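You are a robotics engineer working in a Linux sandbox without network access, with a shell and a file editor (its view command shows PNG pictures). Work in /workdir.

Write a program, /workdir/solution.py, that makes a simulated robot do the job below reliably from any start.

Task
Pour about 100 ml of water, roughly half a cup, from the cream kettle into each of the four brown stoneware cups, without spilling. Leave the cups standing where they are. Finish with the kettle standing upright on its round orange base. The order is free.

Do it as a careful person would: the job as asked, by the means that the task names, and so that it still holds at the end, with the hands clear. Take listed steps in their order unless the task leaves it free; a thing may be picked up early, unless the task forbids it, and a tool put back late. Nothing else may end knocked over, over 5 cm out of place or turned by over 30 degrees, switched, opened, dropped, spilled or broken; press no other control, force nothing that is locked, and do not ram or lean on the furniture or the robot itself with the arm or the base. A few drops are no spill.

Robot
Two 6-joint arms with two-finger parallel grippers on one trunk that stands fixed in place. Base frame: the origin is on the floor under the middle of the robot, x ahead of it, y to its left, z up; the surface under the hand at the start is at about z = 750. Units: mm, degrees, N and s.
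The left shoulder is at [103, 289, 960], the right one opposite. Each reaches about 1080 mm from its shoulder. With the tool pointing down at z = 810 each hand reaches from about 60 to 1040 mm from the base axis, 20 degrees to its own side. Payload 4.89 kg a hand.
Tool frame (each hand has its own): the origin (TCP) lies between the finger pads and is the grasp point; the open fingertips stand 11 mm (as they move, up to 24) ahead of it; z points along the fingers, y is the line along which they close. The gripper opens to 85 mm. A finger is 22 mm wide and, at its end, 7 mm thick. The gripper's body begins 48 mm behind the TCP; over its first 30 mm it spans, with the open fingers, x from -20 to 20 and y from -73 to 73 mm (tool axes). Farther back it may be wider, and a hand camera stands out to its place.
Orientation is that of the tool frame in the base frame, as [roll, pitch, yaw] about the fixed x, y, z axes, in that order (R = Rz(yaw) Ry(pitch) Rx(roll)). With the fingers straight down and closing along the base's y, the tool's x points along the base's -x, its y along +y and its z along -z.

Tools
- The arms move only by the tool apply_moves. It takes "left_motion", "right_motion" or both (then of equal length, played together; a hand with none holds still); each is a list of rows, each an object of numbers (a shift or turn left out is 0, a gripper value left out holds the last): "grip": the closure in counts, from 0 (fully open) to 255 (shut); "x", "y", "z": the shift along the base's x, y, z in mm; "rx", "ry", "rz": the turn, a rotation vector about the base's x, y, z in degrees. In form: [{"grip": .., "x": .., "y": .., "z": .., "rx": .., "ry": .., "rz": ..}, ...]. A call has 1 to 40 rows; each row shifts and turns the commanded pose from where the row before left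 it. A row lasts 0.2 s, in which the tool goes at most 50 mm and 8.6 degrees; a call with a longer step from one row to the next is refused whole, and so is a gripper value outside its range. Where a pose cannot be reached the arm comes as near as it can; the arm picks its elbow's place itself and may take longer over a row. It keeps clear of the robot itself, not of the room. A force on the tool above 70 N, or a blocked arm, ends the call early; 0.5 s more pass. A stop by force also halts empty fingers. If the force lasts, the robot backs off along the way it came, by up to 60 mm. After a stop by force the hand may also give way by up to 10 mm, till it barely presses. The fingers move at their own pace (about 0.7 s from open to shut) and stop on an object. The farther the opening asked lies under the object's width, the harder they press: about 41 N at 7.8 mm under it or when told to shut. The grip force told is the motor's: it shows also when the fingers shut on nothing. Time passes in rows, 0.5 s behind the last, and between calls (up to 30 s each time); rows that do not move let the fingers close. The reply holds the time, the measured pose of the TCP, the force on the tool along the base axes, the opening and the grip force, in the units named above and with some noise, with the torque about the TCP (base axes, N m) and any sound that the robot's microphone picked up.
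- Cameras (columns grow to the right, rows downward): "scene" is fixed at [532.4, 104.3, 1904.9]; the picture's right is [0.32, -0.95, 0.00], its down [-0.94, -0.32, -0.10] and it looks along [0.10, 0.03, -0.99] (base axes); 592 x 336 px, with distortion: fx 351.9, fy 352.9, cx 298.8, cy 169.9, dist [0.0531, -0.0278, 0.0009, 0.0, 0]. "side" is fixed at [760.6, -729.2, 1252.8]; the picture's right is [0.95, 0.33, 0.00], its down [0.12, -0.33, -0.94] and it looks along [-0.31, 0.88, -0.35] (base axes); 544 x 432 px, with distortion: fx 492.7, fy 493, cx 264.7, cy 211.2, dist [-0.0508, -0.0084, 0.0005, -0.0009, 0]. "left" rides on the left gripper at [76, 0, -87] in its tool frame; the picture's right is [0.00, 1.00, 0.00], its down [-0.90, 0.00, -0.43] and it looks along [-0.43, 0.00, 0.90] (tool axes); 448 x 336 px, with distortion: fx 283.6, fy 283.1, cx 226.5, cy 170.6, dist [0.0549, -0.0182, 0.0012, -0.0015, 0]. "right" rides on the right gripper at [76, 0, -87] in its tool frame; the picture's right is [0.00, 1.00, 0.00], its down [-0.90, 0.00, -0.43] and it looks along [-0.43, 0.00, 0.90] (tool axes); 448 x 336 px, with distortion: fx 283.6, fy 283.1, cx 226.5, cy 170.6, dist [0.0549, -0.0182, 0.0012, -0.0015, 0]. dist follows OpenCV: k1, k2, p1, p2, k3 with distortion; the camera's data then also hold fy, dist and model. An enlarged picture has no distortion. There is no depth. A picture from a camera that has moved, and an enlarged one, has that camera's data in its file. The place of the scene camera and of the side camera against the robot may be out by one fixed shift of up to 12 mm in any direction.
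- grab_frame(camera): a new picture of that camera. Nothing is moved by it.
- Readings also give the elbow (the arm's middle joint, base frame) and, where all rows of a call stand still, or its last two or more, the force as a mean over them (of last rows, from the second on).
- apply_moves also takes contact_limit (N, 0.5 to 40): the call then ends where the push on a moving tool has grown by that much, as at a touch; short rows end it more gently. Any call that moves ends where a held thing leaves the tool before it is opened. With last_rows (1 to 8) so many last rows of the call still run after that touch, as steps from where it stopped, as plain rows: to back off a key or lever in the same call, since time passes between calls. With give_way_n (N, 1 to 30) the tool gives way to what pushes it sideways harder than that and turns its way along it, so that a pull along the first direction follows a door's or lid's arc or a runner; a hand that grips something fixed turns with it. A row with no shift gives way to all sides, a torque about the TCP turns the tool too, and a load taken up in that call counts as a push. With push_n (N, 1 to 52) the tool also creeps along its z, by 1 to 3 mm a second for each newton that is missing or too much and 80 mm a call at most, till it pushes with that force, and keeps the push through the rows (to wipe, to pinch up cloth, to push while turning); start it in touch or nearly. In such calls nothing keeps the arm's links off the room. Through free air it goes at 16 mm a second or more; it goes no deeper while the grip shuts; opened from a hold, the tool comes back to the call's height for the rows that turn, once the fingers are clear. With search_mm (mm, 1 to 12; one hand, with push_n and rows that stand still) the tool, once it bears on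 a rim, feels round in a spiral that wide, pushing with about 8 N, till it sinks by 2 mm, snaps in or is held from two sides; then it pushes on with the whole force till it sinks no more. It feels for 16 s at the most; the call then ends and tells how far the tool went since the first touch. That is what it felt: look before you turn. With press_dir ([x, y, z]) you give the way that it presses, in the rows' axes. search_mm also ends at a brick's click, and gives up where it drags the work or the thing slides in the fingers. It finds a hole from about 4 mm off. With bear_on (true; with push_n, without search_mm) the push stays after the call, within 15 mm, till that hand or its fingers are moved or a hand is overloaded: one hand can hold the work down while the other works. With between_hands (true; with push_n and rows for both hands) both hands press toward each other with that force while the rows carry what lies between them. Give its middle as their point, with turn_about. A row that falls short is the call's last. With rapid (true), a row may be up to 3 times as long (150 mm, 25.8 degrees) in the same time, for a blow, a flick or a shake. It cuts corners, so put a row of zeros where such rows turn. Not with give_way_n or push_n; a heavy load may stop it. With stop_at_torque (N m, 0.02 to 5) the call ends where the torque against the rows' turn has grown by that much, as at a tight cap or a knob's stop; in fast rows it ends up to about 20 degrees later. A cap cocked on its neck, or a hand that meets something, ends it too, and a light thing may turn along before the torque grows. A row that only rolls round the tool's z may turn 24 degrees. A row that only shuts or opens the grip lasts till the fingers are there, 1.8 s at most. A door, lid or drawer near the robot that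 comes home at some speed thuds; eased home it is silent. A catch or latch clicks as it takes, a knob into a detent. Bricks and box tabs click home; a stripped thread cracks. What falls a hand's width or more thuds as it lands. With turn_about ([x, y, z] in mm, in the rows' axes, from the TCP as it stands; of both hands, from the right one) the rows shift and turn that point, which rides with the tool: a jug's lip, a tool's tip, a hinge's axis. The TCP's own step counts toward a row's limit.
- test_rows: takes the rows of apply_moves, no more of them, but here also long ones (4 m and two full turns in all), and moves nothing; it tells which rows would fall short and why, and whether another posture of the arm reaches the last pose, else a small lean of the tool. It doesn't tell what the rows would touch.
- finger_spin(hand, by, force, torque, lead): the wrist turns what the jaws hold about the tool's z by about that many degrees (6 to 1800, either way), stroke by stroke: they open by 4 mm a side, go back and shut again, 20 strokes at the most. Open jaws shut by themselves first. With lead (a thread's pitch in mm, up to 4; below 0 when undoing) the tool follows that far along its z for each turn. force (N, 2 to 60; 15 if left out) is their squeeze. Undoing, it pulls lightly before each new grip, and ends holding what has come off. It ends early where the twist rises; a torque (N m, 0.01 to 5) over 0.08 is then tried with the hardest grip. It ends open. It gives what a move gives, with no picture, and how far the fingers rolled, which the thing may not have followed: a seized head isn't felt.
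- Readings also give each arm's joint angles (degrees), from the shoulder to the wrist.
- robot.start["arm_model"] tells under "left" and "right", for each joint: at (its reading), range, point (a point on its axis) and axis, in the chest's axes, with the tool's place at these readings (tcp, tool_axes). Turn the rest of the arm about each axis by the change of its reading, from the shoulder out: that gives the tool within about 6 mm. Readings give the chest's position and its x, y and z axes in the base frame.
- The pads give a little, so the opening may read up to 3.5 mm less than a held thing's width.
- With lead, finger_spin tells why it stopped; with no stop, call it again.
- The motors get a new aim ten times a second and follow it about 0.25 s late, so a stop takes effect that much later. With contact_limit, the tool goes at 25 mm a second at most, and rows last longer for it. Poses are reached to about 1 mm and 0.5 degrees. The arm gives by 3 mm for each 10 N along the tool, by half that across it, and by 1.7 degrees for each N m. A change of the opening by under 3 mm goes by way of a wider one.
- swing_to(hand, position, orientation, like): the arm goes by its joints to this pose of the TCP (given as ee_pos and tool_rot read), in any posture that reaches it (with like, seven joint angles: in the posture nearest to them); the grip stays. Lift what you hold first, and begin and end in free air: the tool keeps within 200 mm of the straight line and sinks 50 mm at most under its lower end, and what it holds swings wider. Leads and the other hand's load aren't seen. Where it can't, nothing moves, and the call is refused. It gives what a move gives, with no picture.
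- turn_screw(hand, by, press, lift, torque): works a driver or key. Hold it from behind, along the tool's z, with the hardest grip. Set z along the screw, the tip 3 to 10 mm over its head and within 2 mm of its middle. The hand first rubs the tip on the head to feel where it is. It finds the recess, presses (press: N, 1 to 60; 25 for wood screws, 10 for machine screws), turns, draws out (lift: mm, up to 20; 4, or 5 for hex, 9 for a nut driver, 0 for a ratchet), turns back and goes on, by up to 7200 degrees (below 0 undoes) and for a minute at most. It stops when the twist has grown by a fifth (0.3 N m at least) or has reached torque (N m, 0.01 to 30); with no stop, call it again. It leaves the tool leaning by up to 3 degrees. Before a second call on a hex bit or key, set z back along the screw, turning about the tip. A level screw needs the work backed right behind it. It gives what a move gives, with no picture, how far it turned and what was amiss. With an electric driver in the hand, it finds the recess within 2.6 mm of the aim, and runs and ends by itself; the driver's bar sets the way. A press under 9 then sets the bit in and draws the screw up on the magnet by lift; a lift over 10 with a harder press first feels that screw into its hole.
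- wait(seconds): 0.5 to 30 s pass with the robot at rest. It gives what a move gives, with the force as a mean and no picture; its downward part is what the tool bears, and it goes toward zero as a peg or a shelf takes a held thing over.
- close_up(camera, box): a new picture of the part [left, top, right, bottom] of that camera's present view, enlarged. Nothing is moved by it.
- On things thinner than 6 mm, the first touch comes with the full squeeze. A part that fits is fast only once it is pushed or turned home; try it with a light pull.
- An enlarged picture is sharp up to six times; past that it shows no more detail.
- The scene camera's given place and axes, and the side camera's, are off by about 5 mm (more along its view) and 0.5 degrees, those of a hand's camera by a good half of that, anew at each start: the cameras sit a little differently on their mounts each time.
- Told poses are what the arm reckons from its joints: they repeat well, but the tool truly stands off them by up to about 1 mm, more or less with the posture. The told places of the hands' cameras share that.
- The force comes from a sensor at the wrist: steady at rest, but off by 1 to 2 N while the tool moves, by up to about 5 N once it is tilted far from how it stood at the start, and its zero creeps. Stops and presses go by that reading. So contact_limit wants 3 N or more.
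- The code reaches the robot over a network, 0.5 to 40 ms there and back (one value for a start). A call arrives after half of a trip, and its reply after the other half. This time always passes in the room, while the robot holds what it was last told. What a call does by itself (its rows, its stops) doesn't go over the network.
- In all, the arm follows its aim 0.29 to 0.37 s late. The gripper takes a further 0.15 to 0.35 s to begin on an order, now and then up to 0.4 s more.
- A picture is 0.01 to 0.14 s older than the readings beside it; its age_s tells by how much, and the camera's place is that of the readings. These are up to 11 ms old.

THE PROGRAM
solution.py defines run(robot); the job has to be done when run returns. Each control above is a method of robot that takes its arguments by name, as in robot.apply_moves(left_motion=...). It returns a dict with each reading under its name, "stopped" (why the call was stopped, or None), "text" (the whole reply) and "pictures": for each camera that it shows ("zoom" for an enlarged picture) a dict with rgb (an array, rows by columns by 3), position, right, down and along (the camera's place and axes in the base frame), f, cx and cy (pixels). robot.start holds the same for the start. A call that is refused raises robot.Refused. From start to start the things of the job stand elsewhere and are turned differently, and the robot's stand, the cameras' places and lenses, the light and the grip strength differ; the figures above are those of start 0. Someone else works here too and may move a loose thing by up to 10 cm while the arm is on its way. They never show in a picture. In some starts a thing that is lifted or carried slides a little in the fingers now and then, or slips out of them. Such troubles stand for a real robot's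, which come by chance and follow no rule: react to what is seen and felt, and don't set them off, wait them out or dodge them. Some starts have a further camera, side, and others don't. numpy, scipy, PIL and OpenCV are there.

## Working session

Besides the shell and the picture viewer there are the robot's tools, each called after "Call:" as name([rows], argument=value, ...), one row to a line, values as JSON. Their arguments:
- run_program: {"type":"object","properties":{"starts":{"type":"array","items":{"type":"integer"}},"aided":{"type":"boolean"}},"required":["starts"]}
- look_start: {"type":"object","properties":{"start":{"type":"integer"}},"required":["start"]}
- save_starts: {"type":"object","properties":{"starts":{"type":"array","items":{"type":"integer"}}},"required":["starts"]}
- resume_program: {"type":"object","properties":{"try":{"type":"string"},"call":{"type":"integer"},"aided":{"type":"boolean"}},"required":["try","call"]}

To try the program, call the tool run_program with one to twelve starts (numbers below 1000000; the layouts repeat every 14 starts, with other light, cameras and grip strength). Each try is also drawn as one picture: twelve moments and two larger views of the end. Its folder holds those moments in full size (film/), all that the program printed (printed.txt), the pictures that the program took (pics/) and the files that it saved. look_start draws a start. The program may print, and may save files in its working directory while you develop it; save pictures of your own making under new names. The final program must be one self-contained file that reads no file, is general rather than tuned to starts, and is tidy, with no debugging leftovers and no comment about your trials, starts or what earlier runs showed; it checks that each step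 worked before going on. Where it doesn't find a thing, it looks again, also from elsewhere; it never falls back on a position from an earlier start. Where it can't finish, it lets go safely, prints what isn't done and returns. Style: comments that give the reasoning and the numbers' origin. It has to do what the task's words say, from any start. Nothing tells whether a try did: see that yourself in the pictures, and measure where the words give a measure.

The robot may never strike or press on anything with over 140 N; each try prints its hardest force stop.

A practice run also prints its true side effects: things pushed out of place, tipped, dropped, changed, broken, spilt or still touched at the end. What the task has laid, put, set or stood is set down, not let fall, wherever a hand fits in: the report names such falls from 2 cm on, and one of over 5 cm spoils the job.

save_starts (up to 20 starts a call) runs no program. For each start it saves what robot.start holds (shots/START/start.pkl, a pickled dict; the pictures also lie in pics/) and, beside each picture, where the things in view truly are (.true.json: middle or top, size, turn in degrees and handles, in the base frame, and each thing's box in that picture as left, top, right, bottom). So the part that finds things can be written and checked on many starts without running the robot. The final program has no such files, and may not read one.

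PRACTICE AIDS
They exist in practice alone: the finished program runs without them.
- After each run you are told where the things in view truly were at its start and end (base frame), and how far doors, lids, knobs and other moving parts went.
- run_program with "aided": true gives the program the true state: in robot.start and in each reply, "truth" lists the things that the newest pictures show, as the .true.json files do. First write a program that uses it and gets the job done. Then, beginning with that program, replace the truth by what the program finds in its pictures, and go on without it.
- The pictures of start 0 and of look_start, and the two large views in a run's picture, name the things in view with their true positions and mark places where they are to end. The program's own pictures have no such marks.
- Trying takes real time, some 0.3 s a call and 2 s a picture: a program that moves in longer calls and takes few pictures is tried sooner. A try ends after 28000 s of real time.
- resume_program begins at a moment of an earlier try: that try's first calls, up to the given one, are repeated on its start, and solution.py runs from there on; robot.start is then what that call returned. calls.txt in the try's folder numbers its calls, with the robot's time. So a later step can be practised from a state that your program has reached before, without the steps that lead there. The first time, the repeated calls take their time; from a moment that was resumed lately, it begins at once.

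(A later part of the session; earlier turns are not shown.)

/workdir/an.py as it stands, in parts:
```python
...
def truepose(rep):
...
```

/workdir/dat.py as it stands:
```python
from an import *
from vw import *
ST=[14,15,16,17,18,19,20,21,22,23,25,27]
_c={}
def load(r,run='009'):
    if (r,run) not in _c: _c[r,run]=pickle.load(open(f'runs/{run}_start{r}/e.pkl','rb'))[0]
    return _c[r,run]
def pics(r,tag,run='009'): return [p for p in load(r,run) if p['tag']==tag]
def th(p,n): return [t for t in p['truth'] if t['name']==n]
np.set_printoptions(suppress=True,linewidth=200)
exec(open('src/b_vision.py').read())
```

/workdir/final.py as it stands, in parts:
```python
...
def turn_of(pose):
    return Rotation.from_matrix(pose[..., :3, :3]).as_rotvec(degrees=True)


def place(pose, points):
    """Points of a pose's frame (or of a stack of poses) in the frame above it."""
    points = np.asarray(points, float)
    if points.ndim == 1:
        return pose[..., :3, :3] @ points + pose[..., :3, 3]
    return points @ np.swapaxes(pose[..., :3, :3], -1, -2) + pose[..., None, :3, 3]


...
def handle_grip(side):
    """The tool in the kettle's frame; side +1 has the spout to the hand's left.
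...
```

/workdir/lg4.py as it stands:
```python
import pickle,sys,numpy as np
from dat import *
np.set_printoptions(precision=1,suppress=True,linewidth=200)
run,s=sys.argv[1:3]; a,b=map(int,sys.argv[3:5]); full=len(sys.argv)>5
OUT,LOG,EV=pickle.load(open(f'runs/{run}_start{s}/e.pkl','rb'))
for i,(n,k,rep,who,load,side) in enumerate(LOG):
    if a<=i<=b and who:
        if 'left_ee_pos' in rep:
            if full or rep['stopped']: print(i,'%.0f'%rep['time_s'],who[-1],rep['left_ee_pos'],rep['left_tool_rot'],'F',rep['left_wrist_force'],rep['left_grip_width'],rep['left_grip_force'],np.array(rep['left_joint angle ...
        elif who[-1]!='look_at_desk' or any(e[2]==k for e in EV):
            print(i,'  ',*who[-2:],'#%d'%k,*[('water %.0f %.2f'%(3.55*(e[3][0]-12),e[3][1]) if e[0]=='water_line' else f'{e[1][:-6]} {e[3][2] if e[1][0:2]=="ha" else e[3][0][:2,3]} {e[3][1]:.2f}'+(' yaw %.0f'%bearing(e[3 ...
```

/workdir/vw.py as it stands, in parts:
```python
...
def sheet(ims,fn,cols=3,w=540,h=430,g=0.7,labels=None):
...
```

View /workdir/runs/011_start35/film.png

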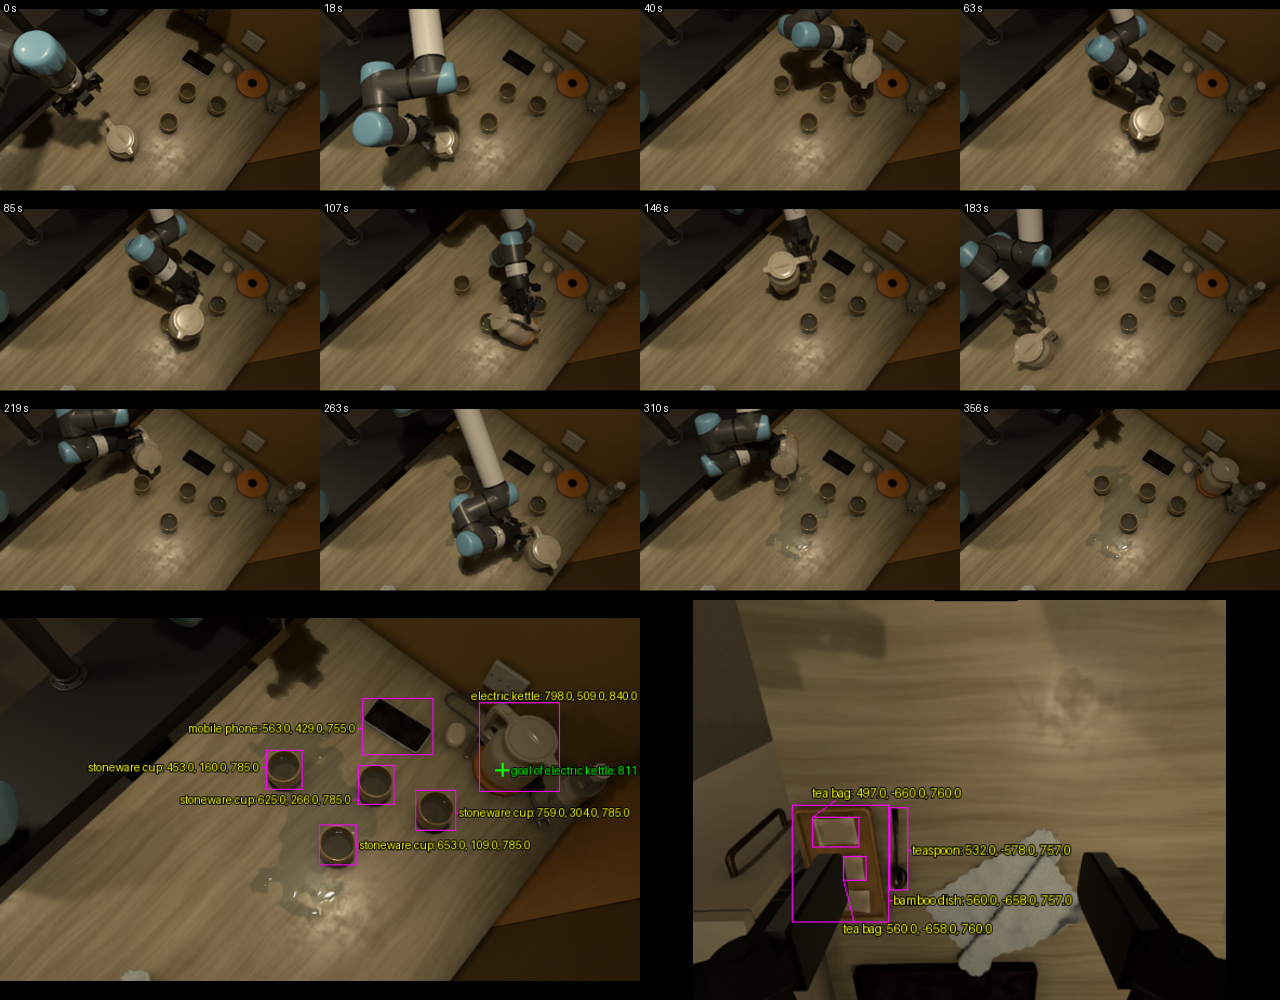

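```bash
cd /workdir && python lg4.py 011 35 100 146 1; cat > sh.py <<'E'
from dat import *
import sys
run,s=sys.argv[1:3]; ks=list(map(int,sys.argv[3:])); O=load(s,run)
sheet([O[k]['rgb'] for k in ks],'/tmp/a.png',cols=min(4,len(ks)),w=448,h=336,g=.65,labels=ks)
E
python sh.py 011 35 42 44 45 47 48 49 53 55
```

```text
100    hold lean #42 handle [0.8 7.2 6.8] 0.84 yaw -96
101 197 look_past_kettle [385.2, 71.2, 977.0] [177.9, 49.5, -167.1] F [1.7, 0.2, -9.3] 16.8 27.6 [ 51   7   0 131 162 134  55] 
102    fill look_past_kettle #43 rim [450.2 158. ] 0.90 water 132 0.21
103 200 pour [355.8, 265.3, 1060.4] [117.3, 34.5, 167.5] F [1.2, 0.0, -8.8] 14.8 27.6 [ 42  -8   0 125  88 154  70] 
104 205 pour [360.0, 259.6, 970.0] [113.2, 31.3, 165.5] F [1.4, -0.5, -8.6] 14.5 28.0 [ 43   4   0 130  97 155  73] 
105    pour lean #44 handle [ 1.  10.2  0.2] 0.82 yaw -54
106 207 pour [354.9, 266.1, 1059.1] [116.5, 34.3, 167.1] F [1.7, -0.3, -9.2] 14.5 28.4 [ 42  -8   0 125  86 155  71] 
107    hold lean #45 handle [ 0.8 -0.2  0. ] 0.72 yaw -54
108 211 look_past_kettle [410.5, 56.1, 977.4] [177.5, 49.7, -152.1] F [1.6, 0.0, -9.6] 14.8 27.8 [ 52  12   0 120 139 139  77] 
109    fill look_past_kettle #46 rim [450.8 158. ] 0.92 water 126 0.20
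110 214 pour [348.2, 264.1, 1055.7] [121.2, 30.8, -179.0] F [0.6, 0.0, -9.6] 14.8 28.0 [ 40  -4   0 118  75 145  79] 
111 219 pour [353.5, 258.6, 965.9] [117.4, 28.2, 179.3] F [0.3, -0.7, -9.4] 14.8 27.9 [ 40   7   0 123  85 146  81] 
112    pour lean #47 handle [0.8 0.5 2.2] 0.68 yaw -51
113 220 pour [353.6, 258.1, 966.2] [117.3, 28.3, 178.8] F [0.5, -0.4, -9.3] 14.8 28.2 [ 40   7   0 123  85 146  81] 
114 229 pour [380.9, 227.2, 986.9] [103.0, 14.7, 173.3] F [0.7, -0.5, -8.3] 14.8 28.1 [ 41  19   0 108  59 146  86] 
115 233 pour [354.2, 257.3, 966.3] [116.0, 27.4, 178.2] F [1.3, -0.5, -7.9] 14.8 27.9 [ 40   7   0 122  83 146  81] 
116 235 pour [348.0, 264.8, 1055.4] [120.5, 30.7, -179.2] F [1.2, -0.9, -8.6] 14.8 27.9 [ 40  -4   0 117  74 145  80] 
117    hold lean #48 handle [ 0.  11.2  0.2] 0.74 yaw -49
118 239 set_down [789.3, 171.8, 983.4] [176.9, 60.9, -122.8] F [1.4, -0.4, -7.5] 16.0 28.5 [ 24  45   0  72 125 150  79] 
119    set_down lean #49 handle [ 0.5 10.   8. ] 0.64 yaw -35
120 241 set_down [789.9, 173.6, 983.3] [177.6, 60.0, -122.3] F [1.4, -0.4, -8.0] 16.0 28.2 [ 24  44   0  72 125 150  78] 
121 248 set_down [789.9, 173.4, 869.8] [-178.4, 60.8, -118.6] F [0.8, -0.9, 1.1] 14.8 27.6 [ 24  53   0  76 140 150  79] STOP
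122 249 withdraw [790.0, 173.3, 869.9] [177.8, 59.8, -121.9] F [1.0, 0.4, 1.5] 31.3 0.0 [ 24  53   0  75 136 150  79] 
123 251 withdraw [766.1, 132.1, 897.0] [177.7, 59.9, -122.0] F [1.8, -0.1, 0.5] 31.3 0.1 [ 28  50   0  73 126 150  86] 
124 253 withdraw [766.1, 131.5, 966.7] [177.7, 59.8, -122.0] F [0.8, -0.2, 0.8] 31.3 0.2 [ 28  45   0  71 119 150  86] 
125 254 take [766.1, 131.5, 966.6] [177.8, 59.8, -121.9] F [1.0, -0.3, 1.3] 31.3 0.1 [ 28  45   0  71 119 150  86] 
126 256 look_down_on_kettle [860.0, 135.5, 1007.5] [178.7, 14.3, -121.7] F [0.2, -0.1, -0.1] 31.3 0.0 [ 14  54   0  33  89 104  73] 
127    take look_down_on_kettle #50 lid [889.5 154. ] 0.88 heading [889.5 154. ] 0.53 yaw -28
128 259 take [784.2, 155.4, 961.7] [177.3, 49.2, -120.6] F [1.5, -0.3, 1.3] 31.3 0.1 [ 24  44   0  68 116 139  83] 
129 263 take [783.5, 155.6, 890.8] [177.3, 49.1, -120.6] F [1.8, -0.7, 1.2] 31.3 0.1 [ 24  49   0  71 124 139  83] 
130    hold take #51 handle [0.  1.5] 0.90 yaw -27
131 267 take [800.6, 191.3, 856.2] [177.1, 49.1, -119.1] F [1.0, -0.6, 1.6] 31.3 0.1 [ 21  52   0  72 129 139  80] 
132 268 take [800.7, 191.0, 856.6] [178.8, 49.1, -117.9] F [0.7, 0.2, 1.9] 14.8 28.0 [ 21  52   0  73 131 139  80] 
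133 271 take [801.0, 192.0, 976.0] [176.9, 49.2, -119.4] F [1.3, 0.3, -8.3] 14.8 27.4 [ 21  44   0  68 117 139  80] 
134    hold lean #52 handle [ 1.8 -1.   1. ] 0.79 yaw -28
135 275 look_past_kettle [411.0, 55.5, 977.4] [176.6, 49.4, -153.1] F [1.6, -0.5, -8.3] 14.8 27.9 [ 52  12   0 119 139 139  76] 
136    fill look_past_kettle #53 rim [452.8 159. ] 0.93 water 109 0.17
137 278 pour [360.1, 254.8, 1057.5] [115.5, 24.7, 179.4] F [0.9, -0.8, -8.2] 14.8 28.0 [ 40   2   0 112  66 145  80] 
138 283 pour [365.9, 248.3, 968.2] [111.3, 21.2, 177.9] F [0.7, -0.5, -7.9] 14.8 27.4 [ 40  12   0 116  74 145  82] 
139    fill pour #54 cup [451.8 156. ] 0.68
140    pour lean #55 handle [ 1.8 -1.5  1.8] 0.87 yaw -52
141 285 pour [365.5, 250.2, 968.2] [111.3, 21.1, 178.4] F [1.2, -0.3, -7.7] 14.8 27.6 [ 40  12   0 116  74 145  82] 
142 293 pour [393.5, 218.7, 995.7] [99.0, 9.2, 175.1] F [0.6, -0.5, -7.8] 14.5 27.5 [ 41  23   0 101  50 145  86] 
143 296 pour [367.3, 248.2, 970.1] [110.3, 20.5, 178.1] F [1.7, -0.9, -8.0] 14.5 27.7 [ 40  13   0 115  72 145  83] 
144 299 pour [360.0, 255.5, 1058.0] [114.1, 24.1, 179.0] F [0.4, -0.3, -8.0] 14.5 28.1 [ 40   3   0 112  65 145  81] 
145    hold lean #56 handle [ 1.2 -1.2  0.8] 0.93 yaw -50
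146 302 look_past_kettle [412.7, 57.6, 978.0] [176.4, 49.2, -153.3] F [2.3, -0.2, -7.4] 14.8 27.2 [ 51  11   0 119 139 139  76] 
```

View /tmp/a.png

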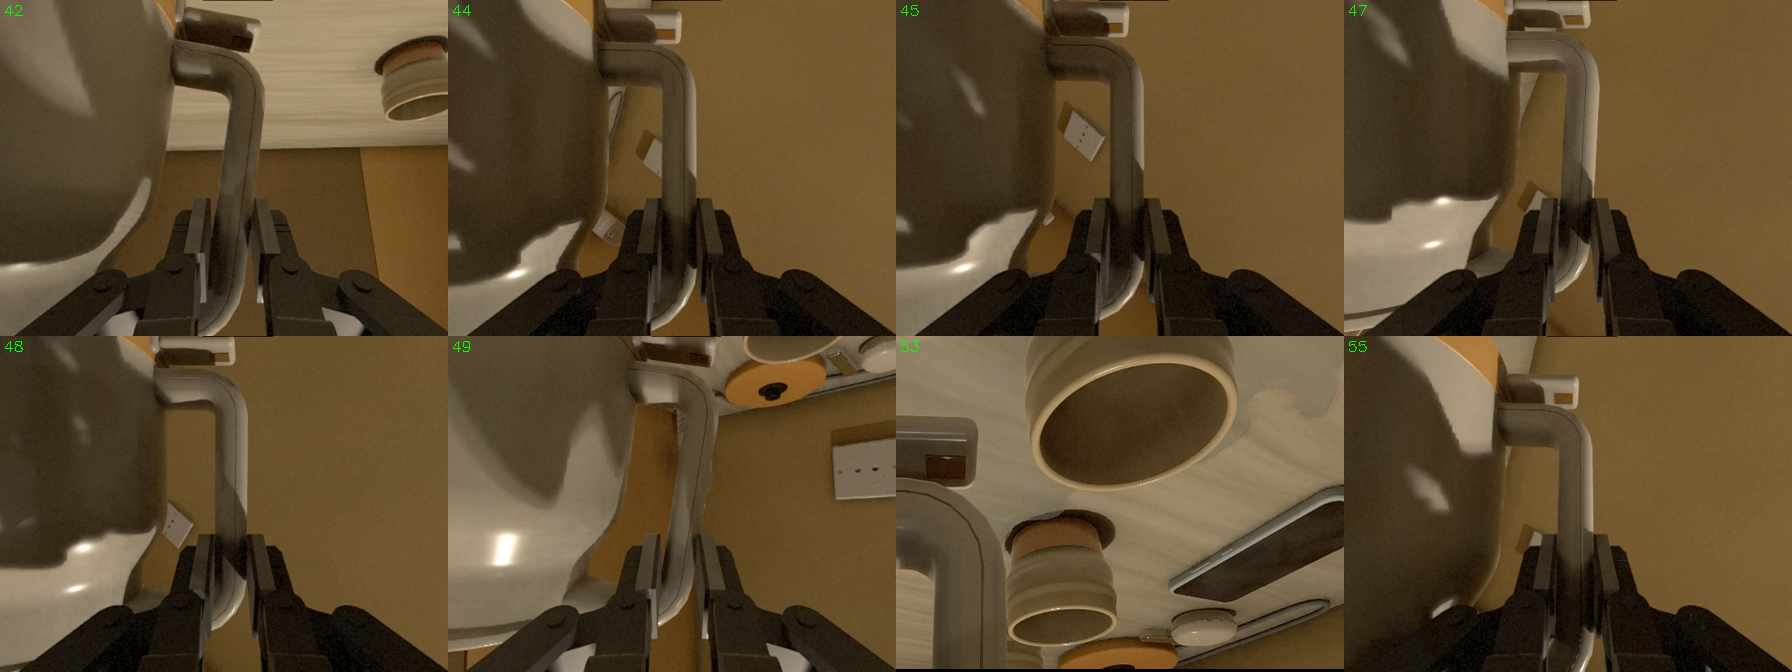

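Call:
run_program(starts=[35,28,34,36,29,31], aided=true)

```text
start 35: the program ran to its end; ended at 335 s after 169 calls; force stops 0; side effects: spilled 27 ml or g; something was spilt; picture: runs/012_start35/film.png
truly, at the start (base frame, mm): electric kettle middle [557.0, -71.0, 824.0], turned 170.0 degrees; stoneware cup middle [759.0, 304.0, 785.0], turned -15.0 degrees; stoneware cup middle [625.0, 266.0, 785.0], turned 19.0 degrees; stoneware cup middle [653.0, 109.0, 785.0], turned -40.0 degrees; stoneware cup middle [453.0, 160.0, 785.0], turned 144.0 degrees; kettle base top [812.0, 505.0, 766.0], turned -90.0 degrees; kettle lid button middle [502.0, -62.0, 898.0], slid to -0.0 (shut 0.0, open 3.0); kettle lid middle [573.0, -74.0, 896.0], turned to 0.0 degrees (shut 0.0, open 80.0); mobile phone middle [563.0, 429.0, 755.0], turned -84.0 degrees; kettle switch middle [496.0, -61.0, 765.0], turned to -0.0 degrees (shut 0.0, open 14.0); earbud case lid middle [682.0, 496.0, 770.0], turned to -0.0 degrees (shut 0.0, open 100.0); earbud case middle [682.0, 496.0, 757.0], turned -66.0 degrees; lipstick middle [724.0, 503.0, 755.0], turned -74.0 degrees; kettle cord middle [744.0, 565.0, 753.0]; kettle base middle [812.0, 505.0, 764.0], turned -90.0 degrees; bottle cap middle [950.0, 523.0, 924.0], turned -52.0 degrees
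truly, at the end (base frame, mm): electric kettle middle [828.0, 498.0, 840.0], turned -31.0 degrees; stoneware cup middle [759.0, 304.0, 785.0], turned -15.0 degrees; stoneware cup middle [625.0, 266.0, 785.0], turned 19.0 degrees; stoneware cup middle [653.0, 109.0, 785.0], turned -40.0 degrees; stoneware cup middle [453.0, 160.0, 785.0], turned 144.0 degrees; kettle base top [812.0, 505.0, 766.0], turned -90.0 degrees; desk light switch rocker middle [80.0, 585.0, 1143.0], turned to 7.0 degrees (shut -7.0, open 7.0); mobile phone middle [563.0, 429.0, 755.0], turned -84.0 degrees; tea bag middle [497.0, -660.0, 760.0]; teaspoon middle [532.0, -578.0, 757.0], turned -2.0 degrees; tea bag middle [560.0, -658.0, 760.0]; bamboo dish middle [560.0, -658.0, 757.0], turned -89.0 degrees
truly, parts that move: kettle lid button slides from 0 (shut) to 3 (open) mm: -0 at the start, -0 to -0 on the way, -0 at the end; kettle lid turns from 0 (shut) to 80 (open) degrees: 0 at the start, 0 to 0 on the way, 0 at the end; kettle switch turns from 0 (shut) to 14 (open) degrees: -0 at the start, -0 to -0 on the way, 0 at the end; earbud case lid turns from 0 (shut) to 100 (open) degrees: -0 at the start, -0 to -0 on the way, -0 at the end; desk light switch rocker turns from -7 (shut) to 7 (open) degrees: 7 at the start, 7 to 7 on the way, 7 at the end
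Trouble: the kettle did not come down flat
Done: cup 1 holds about 106 ml.
Done: cup 2 holds about 101 ml.
Done: cup 3 holds about 103 ml.
Done: cup 4 holds about 93 ml.
Done: the kettle is on its base.

start 28: the program ran to its end; ended at 416 s after 253 calls; force stops 0; side effects: none; picture: runs/012_start28/film.png
truly, at the start (base frame, mm): electric kettle middle [566.0, -188.0, 824.0], turned 10.0 degrees; stoneware cup middle [715.0, 204.0, 785.0], turned -91.0 degrees; stoneware cup middle [816.0, 315.0, 785.0], turned -66.0 degrees; stoneware cup middle [590.0, 323.0, 785.0], turned -14.0 degrees; stoneware cup middle [601.0, 118.0, 785.0], turned 138.0 degrees; kettle base top [812.0, 505.0, 766.0], turned -90.0 degrees; kettle lid middle [550.0, -191.0, 896.0], turned to 0.0 degrees (shut 0.0, open 80.0); kettle lid button middle [621.0, -178.0, 898.0], slid to -0.0 (shut 0.0, open 3.0); mobile phone middle [563.0, 429.0, 755.0], turned -84.0 degrees; kettle switch middle [627.0, -177.0, 765.0], turned to -0.0 degrees (shut 0.0, open 14.0); earbud case lid middle [682.0, 496.0, 770.0], turned to -0.0 degrees (shut 0.0, open 100.0); earbud case middle [682.0, 496.0, 757.0], turned -66.0 degrees; lipstick middle [725.0, 503.0, 755.0], turned -74.0 degrees; kettle cord middle [744.0, 565.0, 753.0]; desk light switch rocker middle [80.0, 584.0, 1143.0], turned to 7.0 degrees (shut -7.0, open 7.0)
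truly, at the end (base frame, mm): electric kettle middle [795.0, 495.0, 847.0], turned 156.0 degrees; stoneware cup middle [715.0, 204.0, 785.0], turned -91.0 degrees; stoneware cup middle [816.0, 315.0, 785.0], turned -66.0 degrees; stoneware cup middle [590.0, 323.0, 785.0], turned -14.0 degrees; stoneware cup middle [601.0, 118.0, 785.0], turned 138.0 degrees; kettle base top [812.0, 505.0, 766.0], turned -90.0 degrees; desk light switch rocker middle [80.0, 584.0, 1143.0], turned to 7.0 degrees (shut -7.0, open 7.0); mobile phone middle [563.0, 429.0, 755.0], turned -84.0 degrees; tea bag middle [497.0, -660.0, 760.0]; teaspoon middle [532.0, -578.0, 757.0], turned -2.0 degrees; tea bag middle [560.0, -658.0, 760.0]; bamboo dish middle [560.0, -658.0, 757.0], turned -89.0 degrees
truly, parts that move: kettle lid turns from 0 (shut) to 80 (open) degrees: 0 at the start, 0 to 0 on the way, 0 at the end; kettle lid button slides from 0 (shut) to 3 (open) mm: -0 at the start, -0 to -0 on the way, -0 at the end; kettle switch turns from 0 (shut) to 14 (open) degrees: -0 at the start, -0 to -0 on the way, 0 at the end; earbud case lid turns from 0 (shut) to 100 (open) degrees: -0 at the start, -0 to -0 on the way, -0 at the end; desk light switch rocker turns from -7 (shut) to 7 (open) degrees: 7 at the start, 7 to 7 on the way, 7 at the end
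Trouble: the kettle is not standing where it was
Trouble: not found: base, kettle
Trouble: not found: base, kettle
Trouble: not found: base, kettle
Done: cup 1 holds about 99 ml.
Done: cup 2 holds about 97 ml.
Not done: cup 3 holds about 123 ml.
Done: cup 4 holds about 100 ml.
Not done: the kettle is not on its base.

start 34: the program ran to its end; ended at 307 s after 148 calls; force stops 0; side effects: none; picture: runs/012_start34/film.png
truly, at the start (base frame, mm): electric kettle middle [657.0, -24.0, 824.0], turned 13.0 degrees; stoneware cup middle [973.0, 362.0, 785.0], turned -152.0 degrees; stoneware cup middle [850.0, 162.0, 785.0], turned -10.0 degrees; stoneware cup middle [631.0, 218.0, 785.0], turned 97.0 degrees; stoneware cup middle [520.0, 144.0, 785.0], turned -19.0 degrees; kettle base top [862.0, 505.0, 766.0], turned -90.0 degrees; kettle lid middle [641.0, -28.0, 896.0], turned to 0.0 degrees (shut 0.0, open 80.0); kettle lid button middle [712.0, -12.0, 898.0], slid to -0.0 (shut 0.0, open 3.0); desk light switch rocker middle [130.0, 585.0, 1143.0], turned to 7.0 degrees (shut -7.0, open 7.0); kettle switch middle [718.0, -11.0, 765.0], turned to -0.0 degrees (shut 0.0, open 14.0); mobile phone middle [613.0, 429.0, 755.0], turned -84.0 degrees
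truly, at the end (base frame, mm): electric kettle middle [845.0, 510.0, 840.0], turned 160.0 degrees; stoneware cup middle [973.0, 362.0, 785.0], turned -152.0 degrees; stoneware cup middle [850.0, 162.0, 785.0], turned -10.0 degrees; stoneware cup middle [631.0, 218.0, 785.0], turned 97.0 degrees; stoneware cup middle [520.0, 144.0, 785.0], turned -19.0 degrees; kettle base top [861.0, 505.0, 766.0], turned -90.0 degrees; desk light switch rocker middle [130.0, 585.0, 1143.0], turned to 7.0 degrees (shut -7.0, open 7.0); mobile phone middle [613.0, 429.0, 755.0], turned -84.0 degrees; tea bag middle [547.0, -660.0, 760.0]; teaspoon middle [582.0, -578.0, 757.0], turned -2.0 degrees
truly, parts that move: kettle lid turns from 0 (shut) to 80 (open) degrees: 0 at the start, 0 to 0 on the way, 0 at the end; kettle lid button slides from 0 (shut) to 3 (open) mm: -0 at the start, -0 to -0 on the way, -0 at the end; desk light switch rocker turns from -7 (shut) to 7 (open) degrees: 7 at the start, 7 to 7 on the way, 7 at the end; kettle switch turns from 0 (shut) to 14 (open) degrees: -0 at the start, -0 to -0 on the way, 0 at the end; top desk drawer slides from 0 (shut) to 360 (open) mm: 0 at the start, 0 to 0 on the way, 0 at the end; earbud case lid turns from 0 (shut) to 100 (open) degrees: -0 at the start, -0 to -0 on the way, -0 at the end
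Done: cup 1 holds about 117 ml.
Done: cup 2 holds about 100 ml.
Done: cup 3 holds about 108 ml.
Done: cup 4 holds about 100 ml.
Done: the kettle is on its base.

start 36: the program ran to its end; ended at 299 s after 144 calls; force stops 0; side effects: none; picture: runs/012_start36/film.png
truly, at the start (base frame, mm): electric kettle middle [679.0, -87.0, 824.0], turned 147.0 degrees; stoneware cup middle [691.0, 125.0, 785.0], turned 34.0 degrees; stoneware cup middle [935.0, 50.0, 785.0], turned -140.0 degrees; stoneware cup middle [544.0, 271.0, 785.0], turned -40.0 degrees; stoneware cup middle [497.0, -25.0, 785.0], turned -146.0 degrees; kettle base top [812.0, 505.0, 766.0], turned -90.0 degrees; kettle lid button middle [632.0, -57.0, 898.0], slid to -0.0 (shut 0.0, open 3.0); kettle lid middle [693.0, -96.0, 896.0], turned to 0.0 degrees (shut 0.0, open 80.0); earbud case lid middle [682.0, 496.0, 770.0], turned to -0.0 degrees (shut 0.0, open 100.0); mobile phone middle [563.0, 429.0, 755.0], turned -84.0 degrees; earbud case middle [682.0, 496.0, 757.0], turned -66.0 degrees; lipstick middle [724.0, 503.0, 755.0], turned -74.0 degrees; bottle cap middle [950.0, 523.0, 924.0], turned -52.0 degrees; kettle switch middle [627.0, -53.0, 765.0], turned to -0.0 degrees (shut 0.0, open 14.0); kettle cord middle [744.0, 565.0, 753.0]; kettle base middle [812.0, 505.0, 764.0], turned -90.0 degrees
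truly, at the end (base frame, mm): electric kettle middle [792.0, 508.0, 840.0], turned 163.0 degrees; stoneware cup middle [691.0, 125.0, 785.0], turned 34.0 degrees; stoneware cup middle [935.0, 50.0, 785.0], turned -141.0 degrees; stoneware cup middle [544.0, 271.0, 785.0], turned -40.0 degrees; stoneware cup middle [497.0, -25.0, 785.0], turned -146.0 degrees; kettle base top [810.0, 504.0, 766.0], turned -90.0 degrees; desk light switch rocker middle [80.0, 585.0, 1143.0], turned to 7.0 degrees (shut -7.0, open 7.0); mobile phone middle [563.0, 429.0, 755.0], turned -84.0 degrees; tea bag middle [497.0, -660.0, 760.0]; teaspoon middle [532.0, -578.0, 757.0], turned -2.0 degrees; tea bag middle [560.0, -658.0, 760.0]; bamboo dish middle [560.0, -658.0, 757.0], turned -89.0 degrees
truly, parts that move: kettle lid button slides from 0 (shut) to 3 (open) mm: -0 at the start, -0 to -0 on the way, -0 at the end; kettle lid turns from 0 (shut) to 80 (open) degrees: 0 at the start, 0 to 0 on the way, 0 at the end; earbud case lid turns from 0 (shut) to 100 (open) degrees: -0 at the start, -0 to -0 on the way, -0 at the end; kettle switch turns from 0 (shut) to 14 (open) degrees: -0 at the start, -0 to -0 on the way, 0 at the end; desk light switch rocker turns from -7 (shut) to 7 (open) degrees: 7 at the start, 7 to 7 on the way, 7 at the end
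Done: cup 1 holds about 107 ml.
Done: cup 2 holds about 99 ml.
Done: cup 3 holds about 105 ml.
Done: cup 4 holds about 113 ml.
Done: the kettle is on its base.

start 29: the program ran to its end; ended at 645 s after 352 calls; force stops 0; side effects: none; picture: runs/012_start29/film.png
truly, at the start (base frame, mm): electric kettle middle [520.0, -122.0, 824.0], turned -77.0 degrees; stoneware cup middle [717.0, 133.0, 785.0], turned -149.0 degrees; stoneware cup middle [892.0, 122.0, 785.0], turned -138.0 degrees; stoneware cup middle [811.0, 355.0, 785.0], turned 163.0 degrees; stoneware cup middle [525.0, 175.0, 785.0], turned -61.0 degrees; kettle base top [947.0, 296.0, 766.0], turned -89.0 degrees; kettle lid middle [516.0, -106.0, 896.0], turned to 0.0 degrees (shut 0.0, open 80.0); kettle lid button middle [532.0, -177.0, 898.0], slid to -0.0 (shut 0.0, open 3.0); kettle switch middle [534.0, -183.0, 765.0], turned to -0.0 degrees (shut 0.0, open 14.0); mobile phone middle [613.0, 429.0, 755.0], turned -84.0 degrees; desk light switch rocker middle [130.0, 585.0, 1143.0], turned to 7.0 degrees (shut -7.0, open 7.0); earbud case lid middle [732.0, 496.0, 770.0], turned to -0.0 degrees (shut 0.0, open 100.0); earbud case middle [732.0, 496.0, 757.0], turned -66.0 degrees
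truly, at the end (base frame, mm): electric kettle middle [930.0, 304.0, 848.0], turned 93.0 degrees; stoneware cup middle [717.0, 133.0, 785.0], turned -149.0 degrees; stoneware cup middle [892.0, 122.0, 785.0], turned -138.0 degrees; stoneware cup middle [811.0, 355.0, 785.0], turned 163.0 degrees; stoneware cup middle [525.0, 175.0, 785.0], turned -61.0 degrees; kettle base top [947.0, 296.0, 766.0], turned -89.0 degrees; desk light switch rocker middle [130.0, 585.0, 1143.0], turned to 7.0 degrees (shut -7.0, open 7.0); mobile phone middle [613.0, 429.0, 755.0], turned -84.0 degrees; tea bag middle [547.0, -660.0, 760.0]; teaspoon middle [582.0, -578.0, 757.0], turned -2.0 degrees
truly, parts that move: kettle lid turns from 0 (shut) to 80 (open) degrees: 0 at the start, 0 to 0 on the way, 0 at the end; kettle lid button slides from 0 (shut) to 3 (open) mm: -0 at the start, -0 to -0 on the way, -0 at the end; kettle switch turns from 0 (shut) to 14 (open) degrees: -0 at the start, -0 to -0 on the way, -0 at the end; desk light switch rocker turns from -7 (shut) to 7 (open) degrees: 7 at the start, 7 to 7 on the way, 7 at the end; earbud case lid turns from 0 (shut) to 100 (open) degrees: -0 at the start, -0 to -0 on the way, -0 at the end
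Trouble: the kettle is not standing where it was
Trouble: not found: base, kettle
Trouble: not found: base, kettle
Trouble: not found: base, kettle
Not done: cup 1 holds about 122 ml.
Done: cup 2 holds about 112 ml.
Done: cup 3 holds about 106 ml.
Done: cup 4 holds about 106 ml.
Not done: the kettle is not on its base.

start 31: the program ran to its end; ended at 245 s after 119 calls; force stops 0; side effects: none; picture: runs/012_start31/film.png
truly, at the start (base frame, mm): electric kettle middle [589.0, 10.0, 824.0], turned -23.0 degrees; stoneware cup middle [884.0, 352.0, 785.0], turned -14.0 degrees; stoneware cup middle [911.0, -11.0, 785.0], turned 96.0 degrees; stoneware cup middle [652.0, 258.0, 785.0], turned -129.0 degrees; stoneware cup middle [478.0, 262.0, 785.0], turned 145.0 degrees; kettle base top [812.0, 555.0, 766.0], turned -90.0 degrees; kettle lid middle [574.0, 17.0, 896.0], turned to 0.0 degrees (shut 0.0, open 80.0); kettle lid button middle [641.0, -11.0, 898.0], slid to -0.0 (shut 0.0, open 3.0); mobile phone middle [563.0, 479.0, 755.0], turned -84.0 degrees; kettle switch middle [646.0, -14.0, 765.0], turned to -0.0 degrees (shut 0.0, open 14.0); desk light switch rocker middle [80.0, 634.0, 1143.0], turned to 7.0 degrees (shut -7.0, open 7.0); earbud case lid middle [682.0, 546.0, 770.0], turned to -0.0 degrees (shut 0.0, open 100.0); earbud case middle [682.0, 546.0, 757.0], turned -66.0 degrees
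truly, at the end (base frame, mm): electric kettle middle [797.0, 558.0, 840.0], turned 165.0 degrees; stoneware cup middle [884.0, 352.0, 785.0], turned -14.0 degrees; stoneware cup middle [911.0, -11.0, 785.0], turned 96.0 degrees; stoneware cup middle [652.0, 258.0, 785.0], turned -129.0 degrees; stoneware cup middle [478.0, 262.0, 785.0], turned 145.0 degrees; kettle base top [812.0, 555.0, 766.0], turned -90.0 degrees; tea bag middle [497.0, -610.0, 760.0]; teaspoon middle [532.0, -528.0, 757.0], turned -2.0 degrees; desk light switch rocker middle [80.0, 634.0, 1143.0], turned to 7.0 degrees (shut -7.0, open 7.0); mobile phone middle [563.0, 479.0, 755.0], turned -84.0 degrees; tea bag middle [560.0, -608.0, 760.0]; bamboo dish middle [560.0, -608.0, 757.0], turned -89.0 degrees
truly, parts that move: kettle lid turns from 0 (shut) to 80 (open) degrees: 0 at the start, 0 to 0 on the way, 0 at the end; kettle lid button slides from 0 (shut) to 3 (open) mm: -0 at the start, -0 to -0 on the way, -0 at the end; kettle switch turns from 0 (shut) to 14 (open) degrees: -0 at the start, -0 to -0 on the way, 0 at the end; desk light switch rocker turns from -7 (shut) to 7 (open) degrees: 7 at the start, 7 to 7 on the way, 7 at the end; earbud case lid turns from 0 (shut) to 100 (open) degrees: -0 at the start, -0 to -0 on the way, -0 at the end
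Done: cup 1 holds about 100 ml.
Done: cup 2 holds about 95 ml.
Done: cup 3 holds about 105 ml.
Done: cup 4 holds about 105 ml.
Done: the kettle is on its base.
```

```bash
cd /workdir && cat > v5.py <<'E'
from dat import *
import sys
run=sys.argv[1]
f=lambda a:','.join('%.0f'%x for x in a)
for r in sys.argv[2:]:
    OUT,LOG,EV=pickle.load(open(f'runs/{run}_start{r}/e.pkl','rb')); print('==',r,'force',max(l[2].get('left_grip_force',0) for l in LOG))
    for i,(n,k,rep,who,load_,side) in enumerate(LOG):
        if 'left_grip_width' in rep: w=rep['left_grip_width']; t=rep['time_s']
        if n=='grab_frame' and who[-1]=='take': print('  -- take')
        if n=='grab_frame' and who[-1]=='lean' and OUT[k]['cam']=='left':
            p=OUT[k]; e=[e for e in EV if e[2]==k and e[0]=='fit'][0]; pose,sc,val=e[3]; K,n=truepose(p); s=p['side']
            D=np.linalg.inv(p['tool']@np.linalg.inv(handle_grip(s)))@K
            print(k,'%.0fs'%t,who[-2][:4],'w',w,'fit',f(val[1:]),'%.2f'%sc,'rot',f(turn_of(D)*(s,1,s)),'sl',f((place(D,(-94,0,106))-(-94,0,106))*(1,s,1)),'t%.0f'%np.degrees(np.arccos(K[2,2])))
E
python v5.py 012 35 28 29
```

```text
== 35 force 28.4
  -- take
12 32s hold w 17.2 fit 2,7 0.83 rot 3,6,5 sl 2,-2,-1 t7
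15 44s pour w 15.6 fit 6,4 0.78 rot 7,4,1 sl 1,-6,-6 t35
16 59s hold w 14.8 fit 11,2 0.74 rot 11,1,-1 sl 1,-10,-11 t30
17 64s set_ w 16.3 fit 1,4 0.82 rot 13,4,2 sl 1,-9,-11 t5
  -- take
20 96s hold w 16.3 fit 1,3 0.94 rot 1,4,3 sl 1,-2,-1 t5
23 108s pour w 14.8 fit 0,2 0.85 rot 1,1,1 sl 0,-2,-2 t37
24 120s hold w 14.8 fit 1,2 0.80 rot 1,1,1 sl 1,-2,-1 t33
26 124s hold w 15.1 fit 1,3 0.85 rot 1,2,1 sl 1,-2,-1 t3
29 134s pour w 14.8 fit 3,1 0.90 rot 2,1,1 sl 1,-2,-2 t39
30 151s hold w 14.8 fit 6,1 0.78 rot 4,1,0 sl 1,-4,-4 t34
32 154s hold w 14.8 fit 5,1 0.96 rot 4,1,0 sl 1,-4,-4 t5
35 166s pour w 14.8 fit 6,1 0.79 rot 5,1,1 sl 1,-4,-5 t45
36 182s hold w 14.5 fit 10,1 0.79 rot 9,1,0 sl 1,-7,-9 t41
37 187s set_ w 14.8 fit 12,0 0.83 rot 13,1,-0 sl 1,-10,-12 t4
  -- take
40 220s hold w 14.8 fit -0,0 0.90 rot -1,2,0 sl 1,-3,1 t3
42 225s hold w 15.6 fit 2,2 0.85 rot 3,3,1 sl 1,-5,-3 t6
45 236s pour w 15.1 fit 2,1 0.72 rot 15,3,-5 sl -0,-15,-16 t55
46 252s hold w 14.8 fit 10,1 0.74 rot 15,1,-2 sl 1,-15,-16 t50
47 256s set_ w 15.1 fit 0,4 0.66 rot 14,4,-3 sl 0,-16,-16 t7
  -- take
58 299s hold w 14.8 fit -2,2 0.82 rot -1,1,-0 sl 1,-5,-0 t1
60 302s hold w 14.8 fit -1,0 0.93 rot -0,2,-0 sl 1,-5,0 t2
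62 312s set_ w 14.8 fit -2,1 0.76 rot -0,2,0 sl 1,-6,-0 t2
== 28 force 24.6
  -- take
12 33s hold w 17.9 fit 4,6 0.81 rot 6,8,6 sl 0,2,-0 t10
15 45s pour w 17.3 fit 5,6 0.72 rot 6,6,5 sl -0,0,-1 t37
16 59s hold w 14.7 fit 5,1 0.65 rot 5,1,2 sl -0,1,-1 t28
19 71s pour w 15.7 fit 6,3 0.71 rot 6,3,3 sl -1,1,-2 t38
20 83s hold w 14.7 fit 6,2 0.70 rot 6,1,2 sl -1,1,-2 t32
22 86s hold w 16.3 fit 6,2 0.71 rot 8,5,4 sl -0,2,-1 t9
25 97s pour w 14.7 fit 6,4 0.74 rot 7,1,2 sl -1,1,-2 t39
26 113s hold w 14.7 fit 6,2 0.76 rot 7,1,1 sl -1,2,-2 t34
28 116s hold w 15.7 fit 8,1 0.75 rot 8,2,3 sl -0,2,-1 t8
29 118s set_ w 16.8 fit 8,6 0.75 rot 9,5,5 sl -0,2,-1 t5
  -- take
32 152s hold w 16.8 fit 2,6 0.85 rot 3,5,5 sl 0,-0,-0 t7
35 163s pour w 14.7 fit 2,2 0.84 rot 2,1,2 sl -0,-1,-1 t45
36 179s hold w 14.7 fit 2,2 0.79 rot 2,1,1 sl 0,-1,-1 t42
38 182s hold w 14.7 fit 3,1 0.85 rot 3,1,2 sl 0,-1,-1 t4
41 193s pour w 14.7 fit 3,1 0.81 rot 3,1,2 sl -0,-0,-2 t52
42 209s hold w 14.7 fit 3,1 0.79 rot 3,0,1 sl 0,-1,-2 t48
44 212s hold w 14.7 fit 3,1 0.82 rot 3,1,2 sl 1,-1,-1 t4
46 218s set_ w 14.7 fit 2,2 0.75 rot 3,1,2 sl 0,-1,-1 t2
== 29 force 21.6
  -- take
12 33s hold w 19.1 fit 3,11 0.77 rot 5,10,7 sl 2,-1,-0 t10
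15 46s pour w 18.8 fit 3,10 0.69 rot 4,9,6 sl 3,-1,-0 t40
16 61s hold w 14.9 fit 4,2 0.75 rot 4,1,1 sl 2,-0,-1 t29
19 74s pour w 16.5 fit 8,6 0.68 rot 7,5,4 sl 2,-2,-3 t40
20 76s hold w 16.5 fit 8,5 0.67 rot 7,5,4 sl 2,-2,-4 t36
21 80s set_ w 19.5 fit 10,10 0.67 rot 10,10,8 sl 2,-2,-4 t11
  -- take
24 114s hold w 18.5 fit 4,8 0.75 rot 4,8,6 sl 2,-1,-1 t10
26 126s pour w 16.5 fit 4,7 0.74 rot 5,4,4 sl 2,-2,-3 t41
27 139s hold w 14.9 fit 10,3 0.78 rot 9,1,1 sl 2,-5,-7 t34
28 143s set_ w 19.1 fit 12,9 0.59 rot 12,10,7 sl 1,-5,-8 t12
  -- take
31 177s hold w 19.1 fit 1,9 0.78 rot 3,10,7 sl 2,-2,-0 t12
33 180s hold w 19.1 fit 2,10 0.85 rot 3,10,7 sl 3,-2,-0 t12
36 192s pour w 14.9 fit 4,2 0.86 rot 3,1,1 sl 2,-2,-3 t40
37 208s hold w 14.9 fit 7,2 0.88 rot 5,1,0 sl 2,-5,-6 t36
39 211s hold w 16.8 fit 6,5 0.73 rot 7,5,3 sl 1,-5,-6 t10
42 223s pour w 14.9 fit 11,1 0.78 rot 11,1,-0 sl 2,-10,-12 t46
43 226s hold w 14.9 fit 14,1 0.78 rot 13,1,-0 sl 2,-12,-14 t43
44 229s set_ w 18.5 fit 15,8 0.55 rot 16,9,4 sl 1,-12,-15 t11
  -- take
47 263s hold w 18.5 fit 2,8 0.75 rot 4,8,6 sl 2,-2,-1 t9
49 274s pour w 14.9 fit 4,2 0.81 rot 3,1,1 sl 2,-2,-3 t45
50 290s hold w 14.9 fit 4,1 0.83 rot 4,1,0 sl 2,-3,-3 t41
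53 301s pour w 14.9 fit 8,1 0.82 rot 7,1,0 sl 2,-5,-6 t52
54 303s hold w 14.9 fit 8,2 0.82 rot 7,1,0 sl 2,-5,-6 t48
55 306s set_ w 17.2 fit 12,7 0.65 rot 11,6,4 sl 2,-7,-10 t7
  -- take
58 339s hold w 17.2 fit 1,7 0.78 rot 2,6,5 sl 2,-1,-1 t8
60 351s pour w 14.9 fit 2,1 0.86 rot 1,1,1 sl 2,-0,-0 t52
61 363s hold w 14.5 fit 2,1 0.86 rot 1,1,1 sl 2,-1,-0 t48
63 366s hold w 15.5 fit 2,4 0.75 rot 2,3,3 sl 2,-0,-1 t6
66 377s pour w 14.9 fit 4,0 0.90 rot 2,1,2 sl 2,-0,-1 t53
67 394s hold w 14.5 fit 3,0 0.85 rot 2,1,1 sl 2,-0,-1 t49
69 397s hold w 15.5 fit 8,4 0.82 rot 8,3,2 sl 1,-4,-7 t10
70 399s set_ w 15.8 fit 9,4 0.79 rot 9,4,2 sl 1,-5,-7 t5
  -- take
73 440s hold w 15.5 fit -1,3 0.78 rot 1,3,3 sl 1,1,1 t2
75 449s set_ w 16.5 fit 2,4 0.70 rot 2,5,4 sl 0,1,-0 t4
```

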